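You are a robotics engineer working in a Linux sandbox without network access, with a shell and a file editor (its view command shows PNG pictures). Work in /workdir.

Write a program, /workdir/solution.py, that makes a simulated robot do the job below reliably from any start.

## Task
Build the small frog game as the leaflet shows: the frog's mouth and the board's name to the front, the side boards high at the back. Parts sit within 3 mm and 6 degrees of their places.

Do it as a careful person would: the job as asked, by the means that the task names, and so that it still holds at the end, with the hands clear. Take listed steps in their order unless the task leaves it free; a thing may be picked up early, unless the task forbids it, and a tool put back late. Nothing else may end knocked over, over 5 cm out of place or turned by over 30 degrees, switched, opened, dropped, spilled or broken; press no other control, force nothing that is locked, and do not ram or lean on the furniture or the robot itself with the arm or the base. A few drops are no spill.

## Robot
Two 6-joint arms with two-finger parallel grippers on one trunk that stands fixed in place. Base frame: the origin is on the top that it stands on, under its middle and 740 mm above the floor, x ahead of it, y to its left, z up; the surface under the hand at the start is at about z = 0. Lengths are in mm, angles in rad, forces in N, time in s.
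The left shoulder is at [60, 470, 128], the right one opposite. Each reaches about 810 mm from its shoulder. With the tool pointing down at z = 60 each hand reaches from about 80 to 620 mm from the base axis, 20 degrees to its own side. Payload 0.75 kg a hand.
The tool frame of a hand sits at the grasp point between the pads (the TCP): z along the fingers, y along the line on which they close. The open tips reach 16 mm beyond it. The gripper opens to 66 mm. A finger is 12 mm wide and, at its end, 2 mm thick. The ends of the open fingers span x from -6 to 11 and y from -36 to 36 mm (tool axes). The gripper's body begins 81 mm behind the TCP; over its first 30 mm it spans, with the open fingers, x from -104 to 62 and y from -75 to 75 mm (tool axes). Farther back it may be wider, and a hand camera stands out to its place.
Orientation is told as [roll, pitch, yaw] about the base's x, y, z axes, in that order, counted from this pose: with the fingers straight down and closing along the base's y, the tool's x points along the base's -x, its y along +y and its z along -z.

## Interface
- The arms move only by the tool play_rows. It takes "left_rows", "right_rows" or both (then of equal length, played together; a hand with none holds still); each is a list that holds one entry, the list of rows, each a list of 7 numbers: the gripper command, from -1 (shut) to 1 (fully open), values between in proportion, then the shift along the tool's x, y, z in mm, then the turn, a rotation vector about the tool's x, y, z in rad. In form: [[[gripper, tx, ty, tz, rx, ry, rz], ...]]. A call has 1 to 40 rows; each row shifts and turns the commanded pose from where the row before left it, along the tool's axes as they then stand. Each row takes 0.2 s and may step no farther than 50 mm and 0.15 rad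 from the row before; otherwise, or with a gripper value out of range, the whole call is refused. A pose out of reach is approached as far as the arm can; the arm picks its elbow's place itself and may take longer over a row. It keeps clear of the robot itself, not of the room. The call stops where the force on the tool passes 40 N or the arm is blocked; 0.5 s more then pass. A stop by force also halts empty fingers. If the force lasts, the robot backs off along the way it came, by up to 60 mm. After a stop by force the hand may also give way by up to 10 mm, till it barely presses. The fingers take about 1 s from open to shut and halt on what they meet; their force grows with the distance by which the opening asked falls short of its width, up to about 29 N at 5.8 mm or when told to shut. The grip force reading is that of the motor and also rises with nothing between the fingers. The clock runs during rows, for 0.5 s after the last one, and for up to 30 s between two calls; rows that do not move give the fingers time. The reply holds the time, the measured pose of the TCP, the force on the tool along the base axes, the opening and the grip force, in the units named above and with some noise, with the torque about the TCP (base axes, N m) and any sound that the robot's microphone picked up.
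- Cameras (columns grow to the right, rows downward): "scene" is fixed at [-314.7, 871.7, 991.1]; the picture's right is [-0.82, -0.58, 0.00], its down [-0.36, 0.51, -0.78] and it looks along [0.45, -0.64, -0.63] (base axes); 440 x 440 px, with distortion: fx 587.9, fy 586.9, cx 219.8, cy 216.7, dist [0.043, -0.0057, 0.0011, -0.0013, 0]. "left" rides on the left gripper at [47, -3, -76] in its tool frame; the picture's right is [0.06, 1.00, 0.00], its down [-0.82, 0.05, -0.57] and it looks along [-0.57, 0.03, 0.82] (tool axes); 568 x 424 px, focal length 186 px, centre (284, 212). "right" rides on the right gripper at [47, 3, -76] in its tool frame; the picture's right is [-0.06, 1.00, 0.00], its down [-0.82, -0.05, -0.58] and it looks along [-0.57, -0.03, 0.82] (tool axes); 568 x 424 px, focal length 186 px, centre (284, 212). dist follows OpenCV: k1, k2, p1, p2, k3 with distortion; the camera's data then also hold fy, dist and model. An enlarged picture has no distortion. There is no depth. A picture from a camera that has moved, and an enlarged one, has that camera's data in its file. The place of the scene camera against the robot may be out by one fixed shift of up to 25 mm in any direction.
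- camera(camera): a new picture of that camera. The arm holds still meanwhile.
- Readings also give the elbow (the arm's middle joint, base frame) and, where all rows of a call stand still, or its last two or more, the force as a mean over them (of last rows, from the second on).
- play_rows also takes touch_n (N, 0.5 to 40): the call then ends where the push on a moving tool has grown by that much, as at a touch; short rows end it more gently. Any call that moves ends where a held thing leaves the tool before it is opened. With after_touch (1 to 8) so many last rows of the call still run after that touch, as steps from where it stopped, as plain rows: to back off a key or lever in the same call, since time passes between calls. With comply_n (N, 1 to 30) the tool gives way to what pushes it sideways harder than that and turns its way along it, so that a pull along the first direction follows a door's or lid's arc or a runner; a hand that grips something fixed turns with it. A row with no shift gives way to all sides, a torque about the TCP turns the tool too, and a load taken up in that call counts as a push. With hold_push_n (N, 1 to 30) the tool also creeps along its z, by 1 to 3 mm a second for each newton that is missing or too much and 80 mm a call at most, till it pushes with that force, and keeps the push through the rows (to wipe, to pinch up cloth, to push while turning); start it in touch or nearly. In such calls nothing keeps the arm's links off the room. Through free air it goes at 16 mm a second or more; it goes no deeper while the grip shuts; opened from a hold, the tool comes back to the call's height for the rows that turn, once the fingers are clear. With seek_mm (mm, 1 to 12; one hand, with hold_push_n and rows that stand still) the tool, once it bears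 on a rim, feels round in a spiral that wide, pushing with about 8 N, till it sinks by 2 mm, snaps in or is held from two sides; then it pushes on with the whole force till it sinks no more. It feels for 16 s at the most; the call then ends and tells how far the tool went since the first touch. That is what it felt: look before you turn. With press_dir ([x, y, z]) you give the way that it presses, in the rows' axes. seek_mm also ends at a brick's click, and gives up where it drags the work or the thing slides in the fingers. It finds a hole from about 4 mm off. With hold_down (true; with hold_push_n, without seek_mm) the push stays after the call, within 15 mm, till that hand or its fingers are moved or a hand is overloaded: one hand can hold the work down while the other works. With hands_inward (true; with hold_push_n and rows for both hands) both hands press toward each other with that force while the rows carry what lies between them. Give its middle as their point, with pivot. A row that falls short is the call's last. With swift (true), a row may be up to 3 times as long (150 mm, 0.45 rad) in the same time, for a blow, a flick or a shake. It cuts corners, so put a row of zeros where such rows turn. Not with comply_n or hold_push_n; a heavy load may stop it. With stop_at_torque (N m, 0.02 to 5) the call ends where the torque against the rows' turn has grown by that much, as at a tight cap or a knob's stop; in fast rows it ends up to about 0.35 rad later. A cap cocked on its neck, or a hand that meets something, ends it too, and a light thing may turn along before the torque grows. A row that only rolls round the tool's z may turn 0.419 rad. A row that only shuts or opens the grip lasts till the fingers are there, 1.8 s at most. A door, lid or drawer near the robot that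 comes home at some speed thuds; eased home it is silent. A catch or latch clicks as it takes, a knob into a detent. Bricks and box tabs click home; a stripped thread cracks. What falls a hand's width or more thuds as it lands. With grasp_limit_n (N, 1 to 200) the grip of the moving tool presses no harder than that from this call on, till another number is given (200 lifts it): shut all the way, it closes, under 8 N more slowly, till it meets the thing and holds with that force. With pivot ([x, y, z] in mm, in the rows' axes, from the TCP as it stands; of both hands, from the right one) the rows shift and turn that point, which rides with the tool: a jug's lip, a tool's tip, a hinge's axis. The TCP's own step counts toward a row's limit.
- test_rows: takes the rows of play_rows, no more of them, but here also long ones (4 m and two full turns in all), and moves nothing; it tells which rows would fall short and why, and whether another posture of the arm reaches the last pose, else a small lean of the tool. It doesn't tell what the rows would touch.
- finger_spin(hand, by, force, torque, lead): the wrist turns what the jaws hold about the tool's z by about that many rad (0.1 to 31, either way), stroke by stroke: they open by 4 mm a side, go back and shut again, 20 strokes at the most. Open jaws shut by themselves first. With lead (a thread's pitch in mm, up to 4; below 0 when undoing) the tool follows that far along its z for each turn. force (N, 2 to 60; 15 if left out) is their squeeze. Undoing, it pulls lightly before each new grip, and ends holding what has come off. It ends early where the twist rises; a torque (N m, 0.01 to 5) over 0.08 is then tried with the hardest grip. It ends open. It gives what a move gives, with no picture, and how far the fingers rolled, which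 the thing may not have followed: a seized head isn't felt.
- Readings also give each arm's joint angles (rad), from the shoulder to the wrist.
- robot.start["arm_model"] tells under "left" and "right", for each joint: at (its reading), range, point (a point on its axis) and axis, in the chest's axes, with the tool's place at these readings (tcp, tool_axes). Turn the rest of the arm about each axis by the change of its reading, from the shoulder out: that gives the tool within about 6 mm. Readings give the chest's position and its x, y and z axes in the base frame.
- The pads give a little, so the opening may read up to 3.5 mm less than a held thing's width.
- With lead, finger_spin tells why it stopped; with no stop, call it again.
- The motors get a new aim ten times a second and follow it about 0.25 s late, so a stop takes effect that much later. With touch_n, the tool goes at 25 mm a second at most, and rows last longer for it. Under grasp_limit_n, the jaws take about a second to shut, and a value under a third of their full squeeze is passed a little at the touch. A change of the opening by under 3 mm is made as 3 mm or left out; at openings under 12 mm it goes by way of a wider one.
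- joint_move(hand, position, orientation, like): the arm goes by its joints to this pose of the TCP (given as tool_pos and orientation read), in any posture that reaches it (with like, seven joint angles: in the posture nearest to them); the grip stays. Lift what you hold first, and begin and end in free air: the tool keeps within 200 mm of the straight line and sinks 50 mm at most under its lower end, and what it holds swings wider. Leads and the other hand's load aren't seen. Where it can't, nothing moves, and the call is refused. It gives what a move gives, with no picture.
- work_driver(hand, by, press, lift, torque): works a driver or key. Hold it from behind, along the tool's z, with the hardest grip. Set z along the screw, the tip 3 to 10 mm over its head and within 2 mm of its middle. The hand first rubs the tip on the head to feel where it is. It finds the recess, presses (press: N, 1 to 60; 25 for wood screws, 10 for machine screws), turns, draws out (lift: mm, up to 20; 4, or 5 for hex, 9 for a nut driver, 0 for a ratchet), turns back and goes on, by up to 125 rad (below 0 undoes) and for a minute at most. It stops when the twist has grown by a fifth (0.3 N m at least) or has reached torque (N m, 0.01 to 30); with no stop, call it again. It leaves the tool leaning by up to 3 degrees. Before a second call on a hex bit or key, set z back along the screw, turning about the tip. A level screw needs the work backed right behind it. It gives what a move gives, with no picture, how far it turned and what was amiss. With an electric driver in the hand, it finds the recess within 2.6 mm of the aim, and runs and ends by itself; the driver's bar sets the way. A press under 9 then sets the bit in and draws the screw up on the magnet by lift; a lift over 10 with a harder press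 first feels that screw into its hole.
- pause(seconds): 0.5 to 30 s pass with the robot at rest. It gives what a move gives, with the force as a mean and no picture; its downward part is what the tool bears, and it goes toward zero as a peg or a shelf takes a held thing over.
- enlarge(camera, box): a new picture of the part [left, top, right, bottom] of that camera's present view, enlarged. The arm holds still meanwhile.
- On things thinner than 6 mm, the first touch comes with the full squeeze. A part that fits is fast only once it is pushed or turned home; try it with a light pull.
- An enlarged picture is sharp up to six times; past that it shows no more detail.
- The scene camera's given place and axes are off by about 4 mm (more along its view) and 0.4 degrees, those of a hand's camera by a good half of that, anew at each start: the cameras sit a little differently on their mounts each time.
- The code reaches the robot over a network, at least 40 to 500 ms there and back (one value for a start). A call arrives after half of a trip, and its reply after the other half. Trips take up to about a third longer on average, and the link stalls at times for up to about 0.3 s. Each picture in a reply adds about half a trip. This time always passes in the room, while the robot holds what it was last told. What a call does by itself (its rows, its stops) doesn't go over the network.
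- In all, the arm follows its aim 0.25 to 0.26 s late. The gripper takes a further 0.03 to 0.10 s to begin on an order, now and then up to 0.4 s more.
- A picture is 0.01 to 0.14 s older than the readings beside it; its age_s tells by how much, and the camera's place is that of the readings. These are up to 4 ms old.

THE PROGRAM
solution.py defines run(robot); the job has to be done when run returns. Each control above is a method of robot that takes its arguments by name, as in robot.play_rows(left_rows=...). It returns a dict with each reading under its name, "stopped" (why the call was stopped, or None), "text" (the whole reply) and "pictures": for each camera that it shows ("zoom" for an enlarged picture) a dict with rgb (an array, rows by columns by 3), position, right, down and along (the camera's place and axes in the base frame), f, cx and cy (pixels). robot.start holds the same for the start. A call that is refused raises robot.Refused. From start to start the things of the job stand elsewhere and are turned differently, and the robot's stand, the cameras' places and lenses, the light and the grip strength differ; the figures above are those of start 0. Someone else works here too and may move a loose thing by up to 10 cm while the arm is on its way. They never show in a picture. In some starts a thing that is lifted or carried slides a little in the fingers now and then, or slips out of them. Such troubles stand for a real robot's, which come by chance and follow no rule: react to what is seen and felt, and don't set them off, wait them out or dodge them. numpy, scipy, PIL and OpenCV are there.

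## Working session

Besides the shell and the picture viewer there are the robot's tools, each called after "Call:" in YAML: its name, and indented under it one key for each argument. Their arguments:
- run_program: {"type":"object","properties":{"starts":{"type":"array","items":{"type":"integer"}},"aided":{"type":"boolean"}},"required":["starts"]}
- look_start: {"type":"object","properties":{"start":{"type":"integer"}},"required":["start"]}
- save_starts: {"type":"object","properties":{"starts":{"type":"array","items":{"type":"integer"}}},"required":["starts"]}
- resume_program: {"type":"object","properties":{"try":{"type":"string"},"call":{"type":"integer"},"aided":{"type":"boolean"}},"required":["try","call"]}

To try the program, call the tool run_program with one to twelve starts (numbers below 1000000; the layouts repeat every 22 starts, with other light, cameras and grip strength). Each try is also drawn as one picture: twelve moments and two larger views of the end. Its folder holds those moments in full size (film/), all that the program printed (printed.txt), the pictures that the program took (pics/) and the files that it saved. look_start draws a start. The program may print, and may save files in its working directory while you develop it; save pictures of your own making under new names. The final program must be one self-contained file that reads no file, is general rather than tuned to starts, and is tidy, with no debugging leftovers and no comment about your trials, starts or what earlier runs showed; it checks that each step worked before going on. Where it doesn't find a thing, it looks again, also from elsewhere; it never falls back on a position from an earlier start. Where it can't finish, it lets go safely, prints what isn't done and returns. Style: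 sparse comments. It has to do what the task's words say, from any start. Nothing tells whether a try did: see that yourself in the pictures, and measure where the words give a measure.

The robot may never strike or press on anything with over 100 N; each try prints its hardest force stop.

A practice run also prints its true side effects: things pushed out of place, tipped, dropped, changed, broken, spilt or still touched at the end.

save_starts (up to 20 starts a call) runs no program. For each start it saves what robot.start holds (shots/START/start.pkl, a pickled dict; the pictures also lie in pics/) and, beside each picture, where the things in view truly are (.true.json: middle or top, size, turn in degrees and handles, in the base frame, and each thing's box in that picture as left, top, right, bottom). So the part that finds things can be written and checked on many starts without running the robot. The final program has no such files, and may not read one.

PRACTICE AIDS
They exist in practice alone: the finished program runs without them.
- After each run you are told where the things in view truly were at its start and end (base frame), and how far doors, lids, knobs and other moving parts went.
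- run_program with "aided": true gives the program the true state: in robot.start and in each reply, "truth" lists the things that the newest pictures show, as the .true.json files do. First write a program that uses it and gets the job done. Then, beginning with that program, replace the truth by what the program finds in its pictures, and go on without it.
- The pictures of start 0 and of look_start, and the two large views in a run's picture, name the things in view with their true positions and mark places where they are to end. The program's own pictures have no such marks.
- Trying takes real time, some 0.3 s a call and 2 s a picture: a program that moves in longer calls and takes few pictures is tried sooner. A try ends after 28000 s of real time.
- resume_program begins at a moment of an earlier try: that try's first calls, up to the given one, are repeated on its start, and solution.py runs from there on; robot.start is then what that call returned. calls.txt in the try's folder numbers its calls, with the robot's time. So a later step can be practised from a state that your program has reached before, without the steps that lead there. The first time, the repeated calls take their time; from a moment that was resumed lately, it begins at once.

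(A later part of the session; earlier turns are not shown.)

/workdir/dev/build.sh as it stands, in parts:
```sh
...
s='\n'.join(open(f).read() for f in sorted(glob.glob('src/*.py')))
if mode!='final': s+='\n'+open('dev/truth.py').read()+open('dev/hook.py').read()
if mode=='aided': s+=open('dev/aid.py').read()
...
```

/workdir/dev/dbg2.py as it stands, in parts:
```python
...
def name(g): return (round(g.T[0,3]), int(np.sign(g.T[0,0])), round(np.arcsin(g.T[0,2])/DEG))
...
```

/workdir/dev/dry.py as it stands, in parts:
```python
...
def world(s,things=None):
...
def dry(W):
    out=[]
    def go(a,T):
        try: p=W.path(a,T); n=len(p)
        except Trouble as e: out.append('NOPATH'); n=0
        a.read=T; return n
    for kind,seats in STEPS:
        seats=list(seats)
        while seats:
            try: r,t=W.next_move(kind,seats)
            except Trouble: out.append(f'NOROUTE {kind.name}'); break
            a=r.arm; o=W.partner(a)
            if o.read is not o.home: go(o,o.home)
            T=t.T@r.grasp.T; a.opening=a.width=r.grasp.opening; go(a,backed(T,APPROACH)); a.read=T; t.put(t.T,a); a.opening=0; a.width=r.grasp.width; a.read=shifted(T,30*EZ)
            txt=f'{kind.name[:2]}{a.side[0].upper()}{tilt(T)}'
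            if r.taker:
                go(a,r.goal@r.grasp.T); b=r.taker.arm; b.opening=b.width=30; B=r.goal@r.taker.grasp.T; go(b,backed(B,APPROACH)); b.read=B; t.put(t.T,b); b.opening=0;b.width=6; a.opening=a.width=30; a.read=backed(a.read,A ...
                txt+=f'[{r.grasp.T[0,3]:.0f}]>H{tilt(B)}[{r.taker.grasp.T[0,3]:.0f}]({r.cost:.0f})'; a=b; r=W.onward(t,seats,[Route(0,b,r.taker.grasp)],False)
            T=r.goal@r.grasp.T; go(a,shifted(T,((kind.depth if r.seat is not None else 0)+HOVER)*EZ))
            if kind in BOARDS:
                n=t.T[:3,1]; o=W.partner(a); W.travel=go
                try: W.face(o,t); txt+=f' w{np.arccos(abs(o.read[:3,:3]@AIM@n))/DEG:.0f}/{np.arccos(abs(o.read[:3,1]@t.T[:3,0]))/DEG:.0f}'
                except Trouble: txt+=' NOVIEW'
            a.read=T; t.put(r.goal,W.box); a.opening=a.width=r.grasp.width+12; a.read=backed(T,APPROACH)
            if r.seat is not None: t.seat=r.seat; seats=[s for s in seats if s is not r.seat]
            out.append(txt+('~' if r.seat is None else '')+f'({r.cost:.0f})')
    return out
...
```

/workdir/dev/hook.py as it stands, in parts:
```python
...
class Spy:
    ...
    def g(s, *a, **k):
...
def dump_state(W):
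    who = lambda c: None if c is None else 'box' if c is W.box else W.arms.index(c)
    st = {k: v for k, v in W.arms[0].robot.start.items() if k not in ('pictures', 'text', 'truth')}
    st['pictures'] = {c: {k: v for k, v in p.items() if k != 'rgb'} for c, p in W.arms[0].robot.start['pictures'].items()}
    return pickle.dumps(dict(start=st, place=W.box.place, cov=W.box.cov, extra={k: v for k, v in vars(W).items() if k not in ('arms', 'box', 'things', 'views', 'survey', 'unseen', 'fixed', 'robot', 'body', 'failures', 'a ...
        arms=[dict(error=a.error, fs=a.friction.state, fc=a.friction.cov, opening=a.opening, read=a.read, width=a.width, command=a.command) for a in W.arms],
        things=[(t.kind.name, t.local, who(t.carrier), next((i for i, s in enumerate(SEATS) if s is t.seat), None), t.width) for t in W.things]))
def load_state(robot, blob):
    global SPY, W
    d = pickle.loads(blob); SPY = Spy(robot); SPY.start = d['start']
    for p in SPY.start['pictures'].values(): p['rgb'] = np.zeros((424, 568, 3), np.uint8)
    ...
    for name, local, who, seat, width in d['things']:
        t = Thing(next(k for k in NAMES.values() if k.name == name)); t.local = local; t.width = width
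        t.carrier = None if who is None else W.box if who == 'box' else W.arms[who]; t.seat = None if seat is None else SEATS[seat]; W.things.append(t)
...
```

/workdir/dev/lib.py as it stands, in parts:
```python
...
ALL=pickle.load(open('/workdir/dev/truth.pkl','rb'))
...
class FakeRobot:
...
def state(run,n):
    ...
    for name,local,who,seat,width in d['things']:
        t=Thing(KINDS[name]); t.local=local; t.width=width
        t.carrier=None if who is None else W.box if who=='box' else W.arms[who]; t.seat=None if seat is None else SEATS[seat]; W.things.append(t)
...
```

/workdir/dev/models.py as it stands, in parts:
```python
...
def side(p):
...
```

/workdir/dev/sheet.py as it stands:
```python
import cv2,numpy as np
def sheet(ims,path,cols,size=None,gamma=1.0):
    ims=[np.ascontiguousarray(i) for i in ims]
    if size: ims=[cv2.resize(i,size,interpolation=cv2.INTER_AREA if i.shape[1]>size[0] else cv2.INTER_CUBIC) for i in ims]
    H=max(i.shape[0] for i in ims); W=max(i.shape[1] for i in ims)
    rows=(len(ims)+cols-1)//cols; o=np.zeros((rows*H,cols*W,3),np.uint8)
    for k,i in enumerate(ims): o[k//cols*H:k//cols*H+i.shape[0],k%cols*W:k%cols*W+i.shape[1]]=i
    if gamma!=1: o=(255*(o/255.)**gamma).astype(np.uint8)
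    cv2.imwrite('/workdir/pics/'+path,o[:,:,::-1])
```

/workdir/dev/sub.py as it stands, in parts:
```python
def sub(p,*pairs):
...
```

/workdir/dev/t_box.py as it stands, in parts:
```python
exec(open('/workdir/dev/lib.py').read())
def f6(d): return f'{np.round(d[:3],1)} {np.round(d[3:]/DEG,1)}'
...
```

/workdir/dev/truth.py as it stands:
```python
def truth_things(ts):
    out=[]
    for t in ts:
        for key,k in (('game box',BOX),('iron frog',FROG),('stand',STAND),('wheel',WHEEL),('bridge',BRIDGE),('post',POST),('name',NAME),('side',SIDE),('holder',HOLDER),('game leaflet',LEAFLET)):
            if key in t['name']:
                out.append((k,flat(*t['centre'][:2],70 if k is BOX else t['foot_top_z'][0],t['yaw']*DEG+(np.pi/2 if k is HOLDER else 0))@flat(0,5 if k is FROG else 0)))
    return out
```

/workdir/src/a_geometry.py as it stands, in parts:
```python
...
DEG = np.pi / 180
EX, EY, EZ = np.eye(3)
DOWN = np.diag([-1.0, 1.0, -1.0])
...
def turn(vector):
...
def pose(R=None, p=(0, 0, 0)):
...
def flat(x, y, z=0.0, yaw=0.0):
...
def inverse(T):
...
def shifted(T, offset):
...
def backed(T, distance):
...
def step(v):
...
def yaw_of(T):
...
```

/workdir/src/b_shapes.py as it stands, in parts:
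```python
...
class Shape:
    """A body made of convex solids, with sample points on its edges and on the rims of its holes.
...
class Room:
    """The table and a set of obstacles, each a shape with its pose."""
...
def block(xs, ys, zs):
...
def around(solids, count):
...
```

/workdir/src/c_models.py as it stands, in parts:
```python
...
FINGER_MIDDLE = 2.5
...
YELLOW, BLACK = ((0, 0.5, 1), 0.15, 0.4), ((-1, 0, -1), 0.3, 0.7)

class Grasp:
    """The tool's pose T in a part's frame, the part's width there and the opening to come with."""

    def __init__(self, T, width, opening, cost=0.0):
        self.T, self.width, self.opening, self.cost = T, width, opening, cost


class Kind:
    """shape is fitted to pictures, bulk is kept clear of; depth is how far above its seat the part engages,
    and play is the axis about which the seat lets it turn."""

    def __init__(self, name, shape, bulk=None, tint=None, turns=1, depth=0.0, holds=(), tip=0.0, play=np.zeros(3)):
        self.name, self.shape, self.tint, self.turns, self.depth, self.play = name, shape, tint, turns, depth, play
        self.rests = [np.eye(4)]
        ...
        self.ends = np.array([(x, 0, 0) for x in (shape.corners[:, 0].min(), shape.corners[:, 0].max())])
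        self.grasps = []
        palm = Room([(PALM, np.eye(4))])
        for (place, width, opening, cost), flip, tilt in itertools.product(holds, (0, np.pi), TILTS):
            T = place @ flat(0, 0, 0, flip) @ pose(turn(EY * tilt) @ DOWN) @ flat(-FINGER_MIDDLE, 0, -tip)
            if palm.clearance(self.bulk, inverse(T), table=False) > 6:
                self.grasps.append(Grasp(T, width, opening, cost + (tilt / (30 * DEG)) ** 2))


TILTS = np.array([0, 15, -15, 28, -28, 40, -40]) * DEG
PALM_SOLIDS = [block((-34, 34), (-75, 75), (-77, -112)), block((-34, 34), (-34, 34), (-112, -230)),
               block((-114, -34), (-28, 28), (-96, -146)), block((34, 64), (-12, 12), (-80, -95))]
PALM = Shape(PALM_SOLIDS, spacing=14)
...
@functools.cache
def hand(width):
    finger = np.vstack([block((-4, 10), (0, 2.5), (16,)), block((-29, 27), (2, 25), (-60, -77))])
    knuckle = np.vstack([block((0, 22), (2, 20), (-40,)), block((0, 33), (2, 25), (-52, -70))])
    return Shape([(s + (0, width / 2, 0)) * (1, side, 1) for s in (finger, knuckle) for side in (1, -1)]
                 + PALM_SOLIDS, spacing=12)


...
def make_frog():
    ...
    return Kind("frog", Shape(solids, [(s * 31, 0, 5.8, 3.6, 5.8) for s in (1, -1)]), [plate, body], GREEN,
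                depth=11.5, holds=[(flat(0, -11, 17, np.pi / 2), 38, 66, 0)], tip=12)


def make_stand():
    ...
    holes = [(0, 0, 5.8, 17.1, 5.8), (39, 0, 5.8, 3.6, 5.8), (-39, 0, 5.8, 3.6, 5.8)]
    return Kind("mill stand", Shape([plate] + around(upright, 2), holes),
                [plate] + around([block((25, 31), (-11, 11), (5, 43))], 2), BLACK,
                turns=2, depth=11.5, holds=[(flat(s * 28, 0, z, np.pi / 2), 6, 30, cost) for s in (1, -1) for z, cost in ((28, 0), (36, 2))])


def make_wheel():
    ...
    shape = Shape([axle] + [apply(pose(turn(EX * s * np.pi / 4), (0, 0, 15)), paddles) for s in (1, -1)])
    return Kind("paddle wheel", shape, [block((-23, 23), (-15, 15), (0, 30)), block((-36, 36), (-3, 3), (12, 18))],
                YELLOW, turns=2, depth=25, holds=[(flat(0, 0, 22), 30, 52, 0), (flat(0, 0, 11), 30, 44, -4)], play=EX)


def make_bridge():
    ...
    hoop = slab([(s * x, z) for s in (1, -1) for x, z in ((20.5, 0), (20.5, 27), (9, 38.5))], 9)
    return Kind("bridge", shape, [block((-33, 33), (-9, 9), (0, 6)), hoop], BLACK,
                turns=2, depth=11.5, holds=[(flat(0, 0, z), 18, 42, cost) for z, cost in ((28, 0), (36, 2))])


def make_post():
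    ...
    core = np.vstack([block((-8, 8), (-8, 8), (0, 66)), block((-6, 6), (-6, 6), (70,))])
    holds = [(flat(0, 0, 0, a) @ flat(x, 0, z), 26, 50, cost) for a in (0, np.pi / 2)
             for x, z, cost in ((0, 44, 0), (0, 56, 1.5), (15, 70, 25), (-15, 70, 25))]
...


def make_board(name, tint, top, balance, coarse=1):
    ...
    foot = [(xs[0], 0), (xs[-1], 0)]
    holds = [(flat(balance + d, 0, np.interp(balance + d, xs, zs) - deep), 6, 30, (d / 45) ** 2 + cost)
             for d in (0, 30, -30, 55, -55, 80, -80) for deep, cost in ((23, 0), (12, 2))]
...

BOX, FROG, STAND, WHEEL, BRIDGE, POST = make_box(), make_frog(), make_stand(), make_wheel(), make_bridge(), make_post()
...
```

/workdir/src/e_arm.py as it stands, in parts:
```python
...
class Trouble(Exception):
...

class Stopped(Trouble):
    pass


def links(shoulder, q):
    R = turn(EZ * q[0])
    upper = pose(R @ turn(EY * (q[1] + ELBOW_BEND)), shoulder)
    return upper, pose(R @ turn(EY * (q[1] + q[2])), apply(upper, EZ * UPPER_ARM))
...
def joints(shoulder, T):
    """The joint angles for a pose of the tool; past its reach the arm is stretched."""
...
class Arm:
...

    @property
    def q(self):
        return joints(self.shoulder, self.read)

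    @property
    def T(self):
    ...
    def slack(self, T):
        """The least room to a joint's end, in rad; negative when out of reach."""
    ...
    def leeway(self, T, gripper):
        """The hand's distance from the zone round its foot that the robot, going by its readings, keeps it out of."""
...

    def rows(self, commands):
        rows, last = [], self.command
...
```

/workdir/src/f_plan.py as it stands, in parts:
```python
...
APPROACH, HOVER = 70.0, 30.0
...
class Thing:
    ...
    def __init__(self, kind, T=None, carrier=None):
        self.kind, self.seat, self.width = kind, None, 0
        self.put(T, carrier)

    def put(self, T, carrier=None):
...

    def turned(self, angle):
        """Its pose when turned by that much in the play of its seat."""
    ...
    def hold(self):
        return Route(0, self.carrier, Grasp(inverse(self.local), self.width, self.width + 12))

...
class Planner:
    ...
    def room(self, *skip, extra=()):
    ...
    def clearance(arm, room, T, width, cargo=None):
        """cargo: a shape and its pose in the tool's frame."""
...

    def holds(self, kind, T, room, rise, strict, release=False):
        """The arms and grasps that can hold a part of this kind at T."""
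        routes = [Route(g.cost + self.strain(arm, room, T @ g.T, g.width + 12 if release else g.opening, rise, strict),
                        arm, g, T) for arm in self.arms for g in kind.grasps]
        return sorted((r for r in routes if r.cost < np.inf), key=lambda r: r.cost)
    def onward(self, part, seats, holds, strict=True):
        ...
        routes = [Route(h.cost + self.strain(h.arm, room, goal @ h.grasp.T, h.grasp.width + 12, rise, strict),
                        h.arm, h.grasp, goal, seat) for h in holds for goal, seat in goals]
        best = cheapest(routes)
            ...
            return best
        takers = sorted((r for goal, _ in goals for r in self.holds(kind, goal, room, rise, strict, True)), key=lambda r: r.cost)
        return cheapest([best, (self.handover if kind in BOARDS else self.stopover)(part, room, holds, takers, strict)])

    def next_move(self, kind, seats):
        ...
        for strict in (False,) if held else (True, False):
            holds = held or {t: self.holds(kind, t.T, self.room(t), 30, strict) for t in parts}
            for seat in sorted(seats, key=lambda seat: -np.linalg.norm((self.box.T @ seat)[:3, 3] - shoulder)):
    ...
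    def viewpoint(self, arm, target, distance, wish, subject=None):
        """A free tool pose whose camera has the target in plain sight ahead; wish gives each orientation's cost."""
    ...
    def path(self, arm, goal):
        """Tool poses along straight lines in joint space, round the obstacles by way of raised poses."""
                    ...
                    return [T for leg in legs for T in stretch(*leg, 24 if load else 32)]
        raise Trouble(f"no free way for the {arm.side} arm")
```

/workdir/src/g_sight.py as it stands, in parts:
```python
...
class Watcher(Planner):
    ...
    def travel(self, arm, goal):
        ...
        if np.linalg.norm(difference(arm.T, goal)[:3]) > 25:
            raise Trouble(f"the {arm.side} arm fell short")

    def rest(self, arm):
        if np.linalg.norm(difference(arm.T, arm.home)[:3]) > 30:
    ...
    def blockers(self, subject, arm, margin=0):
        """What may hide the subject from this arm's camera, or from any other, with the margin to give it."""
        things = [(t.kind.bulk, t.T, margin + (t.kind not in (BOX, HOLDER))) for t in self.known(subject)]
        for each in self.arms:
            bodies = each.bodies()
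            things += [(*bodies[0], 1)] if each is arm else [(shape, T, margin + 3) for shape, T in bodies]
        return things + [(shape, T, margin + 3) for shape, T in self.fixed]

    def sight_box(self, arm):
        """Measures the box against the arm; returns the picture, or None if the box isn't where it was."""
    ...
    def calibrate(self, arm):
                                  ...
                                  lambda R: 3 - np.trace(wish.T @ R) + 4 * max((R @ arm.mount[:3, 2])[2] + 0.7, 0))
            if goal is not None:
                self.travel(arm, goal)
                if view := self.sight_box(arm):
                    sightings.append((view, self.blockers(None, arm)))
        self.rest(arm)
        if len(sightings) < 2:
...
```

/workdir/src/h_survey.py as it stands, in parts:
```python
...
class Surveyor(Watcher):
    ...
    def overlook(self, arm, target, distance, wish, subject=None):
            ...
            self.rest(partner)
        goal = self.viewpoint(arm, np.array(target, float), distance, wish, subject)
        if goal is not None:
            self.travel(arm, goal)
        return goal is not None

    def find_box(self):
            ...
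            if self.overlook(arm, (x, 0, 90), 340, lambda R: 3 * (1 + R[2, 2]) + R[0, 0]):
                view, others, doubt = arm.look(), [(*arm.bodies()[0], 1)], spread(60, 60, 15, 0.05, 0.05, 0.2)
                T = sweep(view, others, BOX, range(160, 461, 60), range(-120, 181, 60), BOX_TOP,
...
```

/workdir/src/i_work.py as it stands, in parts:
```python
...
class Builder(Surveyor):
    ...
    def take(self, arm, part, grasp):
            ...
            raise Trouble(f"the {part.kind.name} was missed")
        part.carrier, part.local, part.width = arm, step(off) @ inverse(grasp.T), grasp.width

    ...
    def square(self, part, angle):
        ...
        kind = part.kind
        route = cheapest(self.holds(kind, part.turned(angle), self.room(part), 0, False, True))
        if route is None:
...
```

```bash
cd /workdir && cat dev/sub.py && cp -r src /tmp/src_before_fix && python - <<'E'
import sys; sys.path.insert(0,'dev')
from sub import sub
sub('src/c_models.py',
('''class Grasp:
    """The tool's pose T in a part's frame, the part's width there and the opening to come with."""

    def __init__(self, T, width, opening, cost=0.0):
        self.T, self.width, self.opening, self.cost = T, width, opening, cost
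''','''class Grasp:
    """The tool's pose T in a part's frame, the part's width there and the opening to come with."""

    def __init__(self, T, width, opening, cost=0.0, firm=True):
        self.T, self.width, self.opening, self.cost, self.firm = T, width, opening, cost, firm


def pinch(place, width, opening, cost=0.0, tip=0.0, firm=True):
    """The grasps that close along the y of place, with the point of the pads that is tip mm past the TCP on it.
    One that isn't firm will only do for moving a part to where it can be taken better."""
    return [Grasp(place @ flat(0, 0, 0, flip) @ pose(turn(EY * tilt) @ DOWN) @ flat(-FINGER_MIDDLE, 0, -tip),
                  width, opening, cost + (tilt / (30 * DEG)) ** 2, firm) for flip in (0, np.pi) for tilt in TILTS]
'''),
('''    and play is the axis about which the seat lets it turn."""

    def __init__(self, name, shape, bulk=None, tint=None, turns=1, depth=0.0, holds=(), tip=0.0, play=np.zeros(3)):
''','''    play is the axis about which the seat lets it turn, and twists are the grasps to turn it with."""

    def __init__(self, name, shape, bulk=None, tint=None, turns=1, depth=0.0, holds=(), play=np.zeros(3), twists=()):
'''),
('''        self.grasps = []
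        palm = Room([(PALM, np.eye(4))])
        for (place, width, opening, cost), flip, tilt in itertools.product(holds, (0, np.pi), TILTS):
            T = place @ flat(0, 0, 0, flip) @ pose(turn(EY * tilt) @ DOWN) @ flat(-FINGER_MIDDLE, 0, -tip)
            if palm.clearance(self.bulk, inverse(T), table=False) > 6:
                self.grasps.append(Grasp(T, width, opening, cost + (tilt / (30 * DEG)) ** 2))
''','''        palm = Room([(PALM, np.eye(4))])
        self.grasps = [g for hold in holds for g in hold if palm.clearance(self.bulk, inverse(g.T), table=False) > 6]
        self.twists = twists or self.grasps
'''),
('''def hand(width):
''','''def hand(width, camera=True):
'''),
('''                 + PALM_SOLIDS, spacing=12)''','''                 + PALM_SOLIDS[:3 + camera], spacing=12)'''),
('''holds=[(flat(0, -11, 17, np.pi / 2), 38, 66, 0)], tip=12)''','''holds=[pinch(flat(0, -11, 17, np.pi / 2), 38, 66, tip=12)])'''),
('''    return Kind("mill stand", Shape([plate] + around(upright, 2), holes),
                [plate] + around([block((25, 31), (-11, 11), (5, 43))], 2), BLACK,
                turns=2, depth=11.5, holds=[(flat(s * 28, 0, z, np.pi / 2), 6, 30, cost) for s in (1, -1) for z, cost in ((28, 0), (36, 2))])
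''','''    holds = [pinch(flat(x, 0, z, np.pi / 2), 6, 30, cost) for x in (28, -28) for z, cost in ((28, 0), (36, 2))]
    holds += [pinch(flat(x, 0, 24), 22, 46, 4, tip=9, firm=False) for x in (28, -28)]
    return Kind("mill stand", Shape([plate] + around(upright, 2), holes),
                [plate] + around([block((25, 31), (-11, 11), (5, 43))], 2), BLACK, turns=2, depth=11.5, holds=holds)
'''),
('''    return Kind("paddle wheel", shape, [block((-23, 23), (-15, 15), (0, 30)), block((-36, 36), (-3, 3), (12, 18))],
                YELLOW, turns=2, depth=25, holds=[(flat(0, 0, 22), 30, 52, 0), (flat(0, 0, 11), 30, 44, -4)], play=EX)
''','''    holds = [pinch(flat(0, 0, 22), 30, 52)]
    holds += [pinch(pose(turn(EX * a), (0, 0, 15)) @ flat(0, 0, 13), 2.2, 22, 4, tip=9, firm=False) for a in (0.785, -0.785)]
    return Kind("paddle wheel", shape, [block((-23, 23), (-15, 15), (0, 30)), block((-36, 36), (-3, 3), (12, 18))],
                YELLOW, turns=2, depth=25, holds=holds, play=EX, twists=pinch(flat(0, 0, 11), 30, 44))
'''),
('''    return Kind("bridge", shape, [block((-33, 33), (-9, 9), (0, 6)), hoop], BLACK,
                turns=2, depth=11.5, holds=[(flat(0, 0, z), 18, 42, cost) for z, cost in ((28, 0), (36, 2))])
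''','''    holds = [pinch(flat(0, 0, 28), 18, 42), pinch(flat(0, 0, 36), 18, 42, 2),
             pinch(flat(0, 0, 18, np.pi / 2), 41, 60, 4, tip=11, firm=False)]
    return Kind("bridge", shape, [block((-33, 33), (-9, 9), (0, 6)), hoop], BLACK, turns=2, depth=11.5, holds=holds)
'''),
('''    holds = [(flat(0, 0, 0, a) @ flat(x, 0, z), 26, 50, cost) for a''','''    holds = [pinch(flat(0, 0, 0, a) @ flat(x, 0, z), 26, 50, cost) for a'''),
('''    holds = [(flat(balance + d,''','''    holds = [pinch(flat(balance + d,'''),
)
sub('src/e_arm.py',
('''class Stopped(Trouble):
    pass
''','''class Stopped(Trouble):
    pass


class Unreachable(Trouble):
    pass
'''),
('''    def rows(self, commands):''','''    def in_view(self):
        """The hand as it hides things from its own camera."""
        return hand(2 * round(self.width / 2), False), self.T, 1

    def rows(self, commands):'''))
sub('src/f_plan.py',
('''    def holds(self, kind, T, room, rise, strict, release=False):
        """The arms and grasps that can hold a part of this kind at T."""''','''    def holds(self, grasps, T, room, rise, strict, release=False):
        """The arms that can hold a part at T by one of these grasps."""'''),
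('''for arm in self.arms for g in kind.grasps]''','''for arm in self.arms for g in grasps]'''),
('''h.arm, h.grasp, goal, seat) for h in holds for goal, seat in goals]''','''h.arm, h.grasp, goal, seat) for h in holds if h.grasp.firm for goal, seat in goals]'''),
('''        takers = sorted((r for goal, _ in goals for r in self.holds(kind, goal, room, rise, strict, True)), key=lambda r: r.cost)
''','''        firm = [g for g in kind.grasps if g.firm]
        takers = sorted((r for goal, _ in goals for r in self.holds(firm, goal, room, rise, strict, True)), key=lambda r: r.cost)
'''),
('''self.holds(kind, t.T, self.room(t), 30, strict)''','''self.holds(kind.grasps, t.T, self.room(t), 30, strict)'''),
('''        raise Trouble(f"no free way''','''        raise Unreachable(f"no free way'''),
('''        self.kind, self.seat, self.width = kind, None, 0
''','''        self.kind, self.seat, self.grasp = kind, None, None
'''),
('''Grasp(inverse(self.local), self.width, self.width + 12))''','''Grasp(inverse(self.local), self.width, self.grasp.opening, firm=self.grasp.firm))'''),
('''    def turned(self, angle):''','''    @property
    def width(self):
        return self.grasp.width

    def turned(self, angle):'''),
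)
sub('src/g_sight.py',
('''raise Trouble(f"the {arm.side} arm fell short")''','''raise Unreachable(f"the {arm.side} arm fell short")'''),
('''        for each in self.arms:
            bodies = each.bodies()
            things += [(*bodies[0], 1)] if each is arm else [(shape, T, margin + 3) for shape, T in bodies]
''','''        for each in self.arms:
            things += [each.in_view()] if each is arm else [(shape, T, margin + 3) for shape, T in each.bodies()]
'''),
('''    def rest(self, arm):''','''    def visit(self, arm, goal):
        """Goes to a viewpoint if there is one and a way to it."""
        try:
            if goal is not None:
                self.travel(arm, goal)
        except Unreachable:
            return False
        return goal is not None

    def rest(self, arm):'''),
('''            if goal is not None:
                self.travel(arm, goal)
                if view := self.sight_box(arm):
                    sightings.append((view, self.blockers(None, arm)))
''','''            if self.visit(arm, goal) and (view := self.sight_box(arm)):
                sightings.append((view, self.blockers(None, arm)))
'''),
)
sub('src/h_survey.py',
('''        goal = self.viewpoint(arm, np.array(target, float), distance, wish, subject)
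        if goal is not None:
            self.travel(arm, goal)
        return goal is not None
''','''        return self.visit(arm, self.viewpoint(arm, np.array(target, float), distance, wish, subject))
'''),
('''[(*arm.bodies()[0], 1)]''','''[arm.in_view()]'''),
)
sub('src/i_work.py',
('''        part.carrier, part.local, part.width = arm, step(off) @ inverse(grasp.T), grasp.width''','''        part.carrier, part.local, part.grasp = arm, step(off) @ inverse(grasp.T), grasp'''),
('''self.holds(kind, part.turned(angle),''','''self.holds(kind.twists, part.turned(angle),'''),
)
sub('dev/hook.py',
('''None), t.width) for t in W.things]''','''None), t.grasp and vars(t.grasp)) for t in W.things]'''),
('''t.local = local; t.width = width''','''t.local = local; t.grasp = Grasp(**width) if isinstance(width, dict) else Grasp(None, width, width + 12) if width else None'''))
sub('dev/lib.py',('''t.local=local; t.width=width''','''t.local=local; t.grasp=Grasp(**width) if isinstance(width,dict) else Grasp(None,width,width+12) if width else None'''))
sub('dev/dry.py',('''t.put(t.T,a); a.opening=0;''','''t.put(t.T,a); t.grasp=r.grasp; a.opening=0;'''),("txt=f'{kind.name[:2]}{a.side[0].upper()}{tilt(T)}'","txt=f'{kind.name[:2]}{a.side[0].upper()}{tilt(T)}'+'*'*(not r.grasp.firm)"))
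E
(python dev/dry.py 1 2 4 & python dev/dry.py 3 15 17; wait)
```

```text
def sub(p,*pairs):
    p='/workdir/'+p; s=open(p).read()
    for a,b in pairs:
        assert s.count(a)==1,(p,a,s.count(a))
        s=s.replace(a,b)
    open(p,'w').write(s)
1 frR15(3) miR0(1) paR0(2) brL15(3) NOROUTE bridge poR0~(10) poL0(0) poR40(7) poR15(1) poR0(0) naL28 w37/25(8) siL28[69]>H15[-20](17) w37/25(1) siL0 w41/2(1) 43s
3 frR15(4) miR0(1) paR0(4) brR28(6) brR28*~(22) brR0(0) poR0~(10) poL0(0) poR40(7) poR0(0) poR0(0) naL15 w36/22(4) siL28[69]>H15[-20](16) w36/20(1) siL0 w41/5(1) 62s
2 frR28(6) miR15(3) paR47*~(24) paL15(3) brL0(1) brR0(0) poR0~(10) poL0(0) poR0~(10) poL0(0) poR15(1) poR15(1) naL28 w34/17(11) siL15[69]>H28[-20](17) w41/1(2) siL0 w37/27(1) 63s
15 frR0(2) miR0(1) paR0(1) brR15(5) brR15(4) poR0~(11) poL15(1) poR28(6) poR0(0) poR15(28) naL40 w35/18(10) siL15[69]>H28[-20](17) w41/3(2) siL0 w37/24(2) 44s
17 frR15(5) miR28(5) paR0~(13) paL0(1) brR0~(10) brL0(0) brR15(3) poR15~(11) poL0(0) poR28(4) poR28(2) poR0(1) naL15[-57]>H15[57](19) w37/22(0) siL28 w36/20(6) siL0 w34/19(2) 51s
4 frR15(3) miR15(5) paR0~(13) paL0(1) brR0~(11) brL0(0) brR28(8) poR0~(10) poL0(0) poR28(6) poR15(1) poR0(0) naL28[-57]>H28[32](18) w36/23(1) siL15 w36/23(4) siL0 w36/32(2) 98s
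```

```bash
cd /workdir && grep -n "PLAN\|TROUBLE\|SCAN\|STOP\|ADMIT" runs/024_start13/log.txt | sed -E 's/ +/ /g' | cut -c1-170 | tail -50
```

```text
26:[23] SCAN [356.1 7.4 70. ] ['frog', 'mill stand', 'paddle wheel', 'bridge', 'bridge', 'post', 'post', 'post', 'post', 'name board', 'side board', 'side board']
33:[28] ADMIT bridge share 0.80 n 236 fill 0.90 [106.9 11.7 -0.9] | vs truth [-4.5 -1.1 -0.9] [ 0.1 0. -0.3]
36:[30] ADMIT side board share 0.85 n 208 fill 0.95 [361.6 302. 5.3] | vs truth [ 3.9 -1.4 -0.7] [ 1.2 -0.6 -0.1]
38:[30] ADMIT side board share 0.98 n 161 fill 0.96 [353.4 253.7 5.7] | vs truth [ 3.9 -2.7 -0.3] [ 0.7 -0.4 -0.1]
43:[33] ADMIT post share 0.76 n 404 fill 0.87 [ 426.6 -190.1 0.1] | vs truth [-1.2 -5. 0.1] [-0.2 0. -0.2]
45:[33] ADMIT mill stand share 0.85 n 409 fill 0.86 [ 316.2 -232.2 -0.9] | vs truth [-5. 1.2 -0.9] [-0.1 -0.2 -0.6]
50:[35] ADMIT post share 0.94 n 250 fill 0.96 [ 442.9 -282.4 0.3] | vs truth [-0.3 -5.5 0.3] [-0.1 0. -0.4]
51:[35] ADMIT post share 0.78 n 287 fill 0.93 [ 470.6 -362.1 -0. ] | vs truth [-4.2 -3.2 -0. ] [ 0.2 -0.1 -0.3]
56:[37] ADMIT paddle wheel share 0.80 n 195 fill 0.99 [ 550. -406.4 -1.6] | vs truth [-4.9 4.5 -1.6] [-0.3 -0.1 -0.2]
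59:[39] ADMIT frog share 0.79 n 343 fill 0.95 [ 171.3 -221.9 1.5] | vs truth [-2.8 -2. 1.5] [-0. 0.1 -0.1]
60:[39] ADMIT post share 0.84 n 261 fill 0.95 [ 227.5 -312.8 1. ] | vs truth [-2.5 -1.2 1. ] [ 0.1 -0.3 1.4]
84:[52] ADMIT name board share 0.98 n 297 fill 0.73 [367.4 347.9 7. ] | vs truth [ 3. -3.7 1. ] [ -0.1 -1.1 179.9]
101:[64] ADMIT bridge share 0.88 n 150 fill 0.92 [ 233.1 -418.2 -1.2] | vs truth [-5.3 -0.7 -1.2] [ 0.3 -0.4 -0. ]
102:[64] PLAN frog right from [ 171.3 -221.9 1.5] to [368.1 7. 70. ] tilt 15 cost 2.6 t 224
125:[91] TROUBLE the frog won't go in t 297
127:[94] PLAN frog right from [369. 8.1 92.1] to [367.8 6.8 70. ] tilt 20 cost 7.3 t 300
142:[112] PLAN mill stand right from [ 316.2 -232.2 -0.9] to [290.9 9.4 70. ] tilt 0 cost 1.3 t 320
161:[135] PLAN paddle wheel right from [ 550. -406.4 -1.6] to [290.1 9.6 87.3] tilt 0 cost 3.5 t 358
181:[159] PLAN bridge left from [106.9 11.7 -0.9] to [298.6 101.4 70. ] tilt 0 cost 3.9 t 398
207:[191] PLAN bridge right from [ 233.1 -418.2 -1.2] to [291.9 -82.3 70. ] tilt 15 cost 3.4 t 436
228:[219] PLAN post right from [ 442.9 -282.4 0.3] to [242.3 -11.6 70. ] tilt 0 cost 10.7 stop t 483
243:[243] PLAN post left from [242.1 -11.5 70. ] to [478. 146. 70.] tilt 15 cost 0.7 t 532
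264:[271] PLAN post right from [ 470.6 -362.1 -0. ] to [241.7 154.4 70. ] tilt 40 cost 7.1 t 590
285:[299] PLAN post right from [ 227.5 -312.8 1. ] to [ 467.5 -139.7 70. ] tilt 15 cost 0.7 t 641
304:[323] PLAN post right from [ 426.6 -190.1 0.1] to [ 231.3 -131.4 70. ] tilt 15 cost 1.7 t 676
324:[349] PLAN name board left from [367.4 347.9 7. ] to [472.3 3. 70. ] tilt 40 cost 9.2 t 718
352:[388] PLAN side board left from [361.6 302. 5.3] to [320. 0. 200.] tilt 14 cost 16.8 handover t 784
369:[412] PLAN side board right from [319.5 -0.8 203.6] to [ 349.2 -135.5 70. ] tilt 27 cost 1.7 t 842
391:[439] PLAN side board left from [353.4 253.7 5.7] to [359.6 150.3 70. ] tilt 1 cost 1.3 t 882
396:[442] TROUBLE the side board isn't where it was t 894
399:[446] SCAN [353.4 253.7 5.7] ['side board']
503:[524] TROUBLE not found: side board t 1075
506:[528] SCAN [354.4 7.4 70. ] ['side board']
614:[611] TROUBLE not found: side board t 1290
617:[615] SCAN [354.4 7.4 70. ] ['side board']
708:[687] TROUBLE not found: side board t 1466
711:[691] SCAN [354.4 7.4 70. ] ['side board']
811:[768] TROUBLE not found: side board t 1655
```

```bash
cd /workdir && cat > /tmp/d1.py <<'E'
import sys; sys.path.insert(0,'/workdir/dev')
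from dry import *
def why(W,part,only=None):
    room=W.room(part)
    for arm in W.arms:
      if np.linalg.norm(part.T[:3,3]-arm.shoulder)>500: continue
      for g in part.kind.grasps:
        T=part.T@g.T
        poses=[T,shifted(T,30*EZ),backed(T,APPROACH),backed(T,APPROACH/2)]
        sl=[arm.slack(P) for P in poses[:3]]
        if min(sl)<-0.1: continue
        cl=[W.clearance(arm,room,P,g.opening) for P in poses]
        print(arm.side,'firm' if g.firm else 'spare',tilt(T),T[:3,2],'x',T[:3,0],'slack',np.round(sl,2),'clear',np.round(cl,1),'lee %.1f'%arm.leeway(T,hand(g.opening)), 'q',joints(arm.shoulder,T))
W=world(1)
for t in W.things:
    print(t.kind.name,t.T[:3,3],round(yaw_of(t.T)/DEG), [round(np.linalg.norm((t.T[:3,3]-a.shoulder)[:2])) for a in W.arms])
p=min([t for t in W.things if t.kind is BRIDGE],key=lambda t:np.linalg.norm(t.T[:3,3]-W.arms[1].shoulder))
why(W,p)
E
python /tmp/d1.py
```

```text
box [325.  11.  70.] -88 [530, 549]
post [ 387. -355.    0.] 136 [888, 347]
post [ 347. -492.    0.] -84 [1004, 288]
post [ 529. -267.    0.] 89 [874, 511]
post [ 299. -321.    0.] 130 [826, 282]
name board [280. 364.   6.] 1 [244, 862]
side board [281. 316.   6.] 1 [270, 816]
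side board [282. 268.   6.] 1 [300, 771]
frog [ 188.57 -268.97    0.  ] -66 [750, 239]
mill stand [ 375. -244.    0.] -91 [781, 388]
paddle wheel [ 439. -422.    0.] -26 [969, 382]
bridge [ 187. -422.    0.] 138 [901, 136]
bridge [ 140. -111.    0.] 107 [587, 368]
leaflet [611.  69.   0.] -85 [682, 771]
board holder [281. 316.   0.] 1 [270, 816]
right firm 0 [ 0.  0. -1.] x [ 0.74 -0.67  0.  ] slack [0.22 0.29 0.39] clear [-21.3 -12.4  -1.3  -9.9] lee -21.3 q [ 0.38 -0.52  2.78  0.    0.88 -2.03]
right firm 15 [ 0.19 -0.17 -0.97] x [ 0.72 -0.65  0.26] slack [0.17 0.24 0.34] clear [-24.6 -13.4  -9.3 -15.4] lee -24.6 q [ 0.77 -0.56  2.83 -0.34  0.88 -1.42]
right firm 15 [-0.19  0.17 -0.97] x [ 0.72 -0.65 -0.26] slack [0.3  0.36 0.48] clear [-17.3 -10.9   4.9  -6.7] lee -17.3 q [ 0.09 -0.37  2.7   0.23  1.   -2.46]
right firm 28 [ 0.35 -0.31 -0.88] x [ 0.66 -0.59  0.47] slack [0.15 0.21 0.32] clear [-29.7 -15.5 -11.4 -20.5] lee -29.7 q [ 1.11 -0.46  2.85 -0.58  0.97 -0.91]
right firm 28 [-0.35  0.31 -0.88] x [ 0.66 -0.59 -0.47] slack [0.27 0.32 0.28] clear [-12.6  -8.9  12.3   0.5] lee -12.6 q [-0.07 -0.19  2.63  0.33  1.12 -2.68]
right firm 40 [ 0.48 -0.43 -0.77] x [ 0.57 -0.51  0.64] slack [0.15 0.2  0.32] clear [-33.3 -21.  -15.8 -24.5] lee -33.3 q [ 1.35 -0.27  2.85 -0.69  1.07 -0.56]
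right firm 40 [-0.48  0.43 -0.77] x [ 0.57 -0.51 -0.64] slack [0.14 0.19 0.16] clear [ -7.7  -7.5 -12.4   2.6] lee -7.7 q [-0.16 -0.02  2.56  0.37  1.24 -2.81]
right firm 0 [ 0.  0. -1.] x [-0.74  0.67  0.  ] slack [0.23 0.3  0.4 ] clear [-19.5 -11.6  -1.7  -9.9] lee -19.5 q [ 0.34 -0.51  2.77  0.    0.88  1.08]
right firm 15 [-0.19  0.17 -0.97] x [-0.72  0.65  0.26] slack [0.31 0.36 0.48] clear [-15.5 -10.1   4.7  -5.5] lee -15.5 q [ 0.07 -0.35  2.69  0.22  0.99  0.66]
right firm 15 [ 0.19 -0.17 -0.97] x [-0.72  0.65 -0.26] slack [0.17 0.24 0.34] clear [-22.9 -12.6  -9.3 -14.9] lee -22.9 q [ 0.73 -0.56  2.83 -0.34  0.88  1.68]
right firm 28 [-0.35  0.31 -0.88] x [-0.66  0.59  0.47] slack [0.38 0.42 0.57] clear [-10.9  -8.6   0.5   1.5] lee -10.9 q [-0.08 -0.17  2.62  0.32  1.12  0.45]
right firm 28 [ 0.35 -0.31 -0.88] x [-0.66  0.59 -0.47] slack [0.15 0.21 0.32] clear [-29.8 -14.1 -11.8 -20.2] lee -29.8 q [ 1.08 -0.47  2.85 -0.58  0.98  2.19]
right firm 40 [-0.48  0.43 -0.77] x [-0.57  0.51  0.64] slack [0.45 0.48 0.63] clear [ -6.8  -6.8 -15.4  -0.4] lee -6.8 q [-0.17 -0.    2.55  0.37  1.24  0.32]
right firm 40 [ 0.48 -0.43 -0.77] x [-0.57  0.51 -0.64] slack [0.15 0.2  0.32] clear [-35.8 -19.4 -15.9 -22.6] lee -35.8 q [ 1.33 -0.29  2.85 -0.7   1.08  2.55]
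right firm 0 [ 0.  0. -1.] x [ 0.74 -0.67  0.  ] slack [0.24 0.31 0.42] clear [-16.8  -7.9   6.   -7.9] lee -16.8 q [ 0.38 -0.55  2.76  0.    0.93 -2.03]
right firm 15 [ 0.19 -0.17 -0.97] x [ 0.72 -0.65  0.26] slack [0.19 0.26 0.36] clear [-22.1 -11.2  -5.2 -11.7] lee -22.1 q [ 0.77 -0.59  2.81 -0.33  0.93 -1.44]
right firm 15 [-0.19  0.17 -0.97] x [ 0.72 -0.65 -0.26] slack [0.31 0.37 0.5 ] clear [-14.1  -7.7   6.4  -3.8] lee -14.1 q [ 0.09 -0.4   2.69  0.22  1.04 -2.45]
right firm 28 [ 0.35 -0.31 -0.88] x [ 0.66 -0.59  0.47] slack [0.16 0.23 0.34] clear [-26.8 -13.8  -6.5 -14.5] lee -26.8 q [ 1.11 -0.49  2.84 -0.56  1.02 -0.95]
right firm 28 [-0.35  0.31 -0.88] x [ 0.66 -0.59 -0.47] slack [0.28 0.33 0.29] clear [-11.4  -7.3  13.5   0.5] lee -11.4 q [-0.07 -0.22  2.62  0.32  1.16 -2.67]
right firm 40 [ 0.48 -0.43 -0.77] x [ 0.57 -0.51  0.64] slack [0.16 0.21 0.34] clear [-31.3 -13.9 -10.8 -21.6] lee -31.3 q [ 1.35 -0.31  2.84 -0.67  1.11 -0.6 ]
right firm 40 [-0.48  0.43 -0.77] x [ 0.57 -0.51 -0.64] slack [0.15 0.2  0.17] clear [ -7.7  -6.7 -12.4   2.6] lee -7.7 q [-0.16 -0.05  2.55  0.37  1.28 -2.8 ]
right firm 0 [ 0.  0. -1.] x [-0.74  0.67  0.  ] slack [0.25 0.32 0.42] clear [-15.5  -7.6   6.   -7.6] lee -15.5 q [ 0.34 -0.54  2.75  0.    0.93  1.08]
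right firm 15 [-0.19  0.17 -0.97] x [-0.72  0.65  0.26] slack [0.32 0.38 0.5 ] clear [-12.8  -7.4   6.1  -3.4] lee -12.8 q [ 0.07 -0.38  2.68  0.22  1.03  0.67]
right firm 15 [ 0.19 -0.17 -0.97] x [-0.72  0.65 -0.26] slack [0.19 0.26 0.36] clear [-21.  -10.7  -5.2 -11.4] lee -21.0 q [ 0.73 -0.59  2.81 -0.33  0.92  1.66]
right firm 28 [-0.35  0.31 -0.88] x [-0.66  0.59  0.47] slack [0.39 0.44 0.58] clear [-10.2  -7.    0.5   1.5] lee -10.2 q [-0.08 -0.2   2.61  0.32  1.15  0.46]
right firm 28 [ 0.35 -0.31 -0.88] x [-0.66  0.59 -0.47] slack [0.17 0.23 0.34] clear [-25.2 -13.1  -5.8 -14.2] lee -25.2 q [ 1.08 -0.51  2.83 -0.56  1.02  2.16]
right firm 40 [-0.48  0.43 -0.77] x [-0.57  0.51  0.64] slack [0.46 0.49 0.6 ] clear [ -6.8  -6.4 -15.4  -0.4] lee -6.8 q [-0.17 -0.03  2.54  0.37  1.27  0.33]
right firm 40 [ 0.48 -0.43 -0.77] x [-0.57  0.51 -0.64] slack [0.16 0.21 0.34] clear [-29.9 -13.3 -11.5 -21.3] lee -29.9 q [ 1.33 -0.34  2.84 -0.68  1.12  2.51]
right spare 0 [ 0.  0. -1.] x [0.67 0.74 0.  ] slack [0.22 0.29 0.29] clear [-17.  -17.    3.8 -15. ] lee -13.8 q [ 0.35 -0.53  2.78  0.    0.89  2.66]
right spare 15 [ 0.17  0.19 -0.97] x [0.65 0.72 0.26] slack [0.09 0.17 0.26] clear [-24.2 -20.1 -10.7 -18.7] lee -24.2 q [ 0.06 -0.74  2.91  0.25  0.8   2.21]
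right spare 15 [-0.17 -0.19 -0.97] x [ 0.65  0.72 -0.26] slack [0.09 0.11 0.1 ] clear [-3.7  0.6 18.6  7.6] lee -3.1 q [ 0.49 -0.3   2.64 -0.1   1.04  2.86]
right spare 28 [ 0.31  0.35 -0.88] x [0.59 0.66 0.47] slack [-0.01  0.07  0.17] clear [-31.4 -20.5 -34.6 -34.6] lee -31.4 q [-0.43 -0.83  3.01  0.61  0.9   1.5 ]
right spare 28 [-0.31 -0.35 -0.88] x [ 0.59  0.66 -0.47] slack [0.   0.02 0.01] clear [ 3.1  3.1 30.  19.3] lee 3.1 q [ 0.56 -0.1   2.53 -0.14  1.19  2.95]
right spare 40 [ 0.43  0.48 -0.77] x [0.51 0.57 0.64] slack [-0.07  0.    0.11] clear [-40.9 -35.9 -38.8 -37.7] lee -40.9 q [-1.   -0.65  3.07  0.78  1.09  0.81]
right spare 40 [-0.43 -0.48 -0.77] x [ 0.51  0.57 -0.64] slack [-0.04 -0.03 -0.03] clear [ 3.   3.  23.6  9.2] lee 3.0 q [ 0.6   0.08  2.42 -0.16  1.32  2.99]
right spare 0 [ 0.  0. -1.] x [-0.67 -0.74  0.  ] slack [0.23 0.3  0.4 ] clear [-11.3  -3.8   3.1  -3.8] lee -11.3 q [ 0.37 -0.51  2.77  0.    0.88 -0.47]
right spare 15 [-0.17 -0.19 -0.97] x [-0.65 -0.72  0.26] slack [0.37 0.42 0.55] clear [-3.2  2.2 17.8 10.1] lee -3.2 q [ 0.5  -0.28  2.63 -0.1   1.04 -0.28]
right spare 15 [ 0.17  0.19 -0.97] x [-0.65 -0.72 -0.26] slack [0.1  0.18 0.27] clear [-21.8  -9.3  -8.7 -14.3] lee -21.8 q [ 0.1  -0.73  2.9   0.25  0.79 -0.9 ]
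right spare 28 [-0.31 -0.35 -0.88] x [-0.59 -0.66  0.47] slack [0.49 0.52 0.68] clear [-8.2  2.2 29.3 17.4] lee 2.2 q [ 0.56 -0.08  2.51 -0.14  1.18 -0.19]
right spare 28 [ 0.31  0.35 -0.88] x [-0.59 -0.66 -0.47] slack [0.   0.08 0.17] clear [-30.1 -16.5 -31.3 -31.3] lee -30.1 q [-0.37 -0.83  3.    0.6   0.88 -1.58]
right spare 40 [-0.43 -0.48 -0.77] x [-0.51 -0.57  0.64] slack [0.59 0.61 0.57] clear [-24.9  -7.8  27.1  -3.7] lee 2.2 q [ 0.6   0.1   2.41 -0.16  1.32 -0.14]
right spare 40 [ 0.43  0.48 -0.77] x [-0.51 -0.57 -0.64] slack [-0.06  0.01  0.12] clear [-39.1 -32.4 -43.3 -38.8] lee -39.1 q [-0.94 -0.68  3.06  0.79  1.09 -2.27]
```

```bash
cd /workdir && python - <<'E'
import sys; sys.path.insert(0,'dev')
from lib import *
st=FakeRobot(0).start
m=st['arm_model']['right']
print(m['range'])
# distance of all small parts to the nearest foot, over the layouts
for s in range(20):
    out=[]
    for k,T in truth_things(ALL[s]):
        if k.tint:
            r=min(np.linalg.norm(T[:2,3]-(60,y)) for y in (470,-470))
            if r<200: out.append(f'{k.name} r={r:.0f}')
    print(s,out)
E
```

```text
[[-3.05433, 3.05433], [-1.81514, 1.22173], [0.0, 0.0], [0.03491, 3.10669], [-3.05433, 3.05433], [-1.8326, 2.19911], [-3.05433, 3.05433]]
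0 ['post r=164', 'bridge r=152']
1 ['bridge r=136']
2 ['paddle wheel r=156']
3 ['mill stand r=195', 'paddle wheel r=189', 'bridge r=143']
4 ['bridge r=157']
5 ['name board r=196', 'paddle wheel r=160']
6 []
7 []
8 ['paddle wheel r=199', 'bridge r=171']
9 ['post r=179']
10 ['bridge r=180']
11 ['post r=165']
12 ['post r=137', 'post r=188', 'bridge r=189']
13 ['bridge r=183']
14 []
15 ['post r=129', 'bridge r=171']
16 []
17 []
18 ['mill stand r=174']
19 []
```

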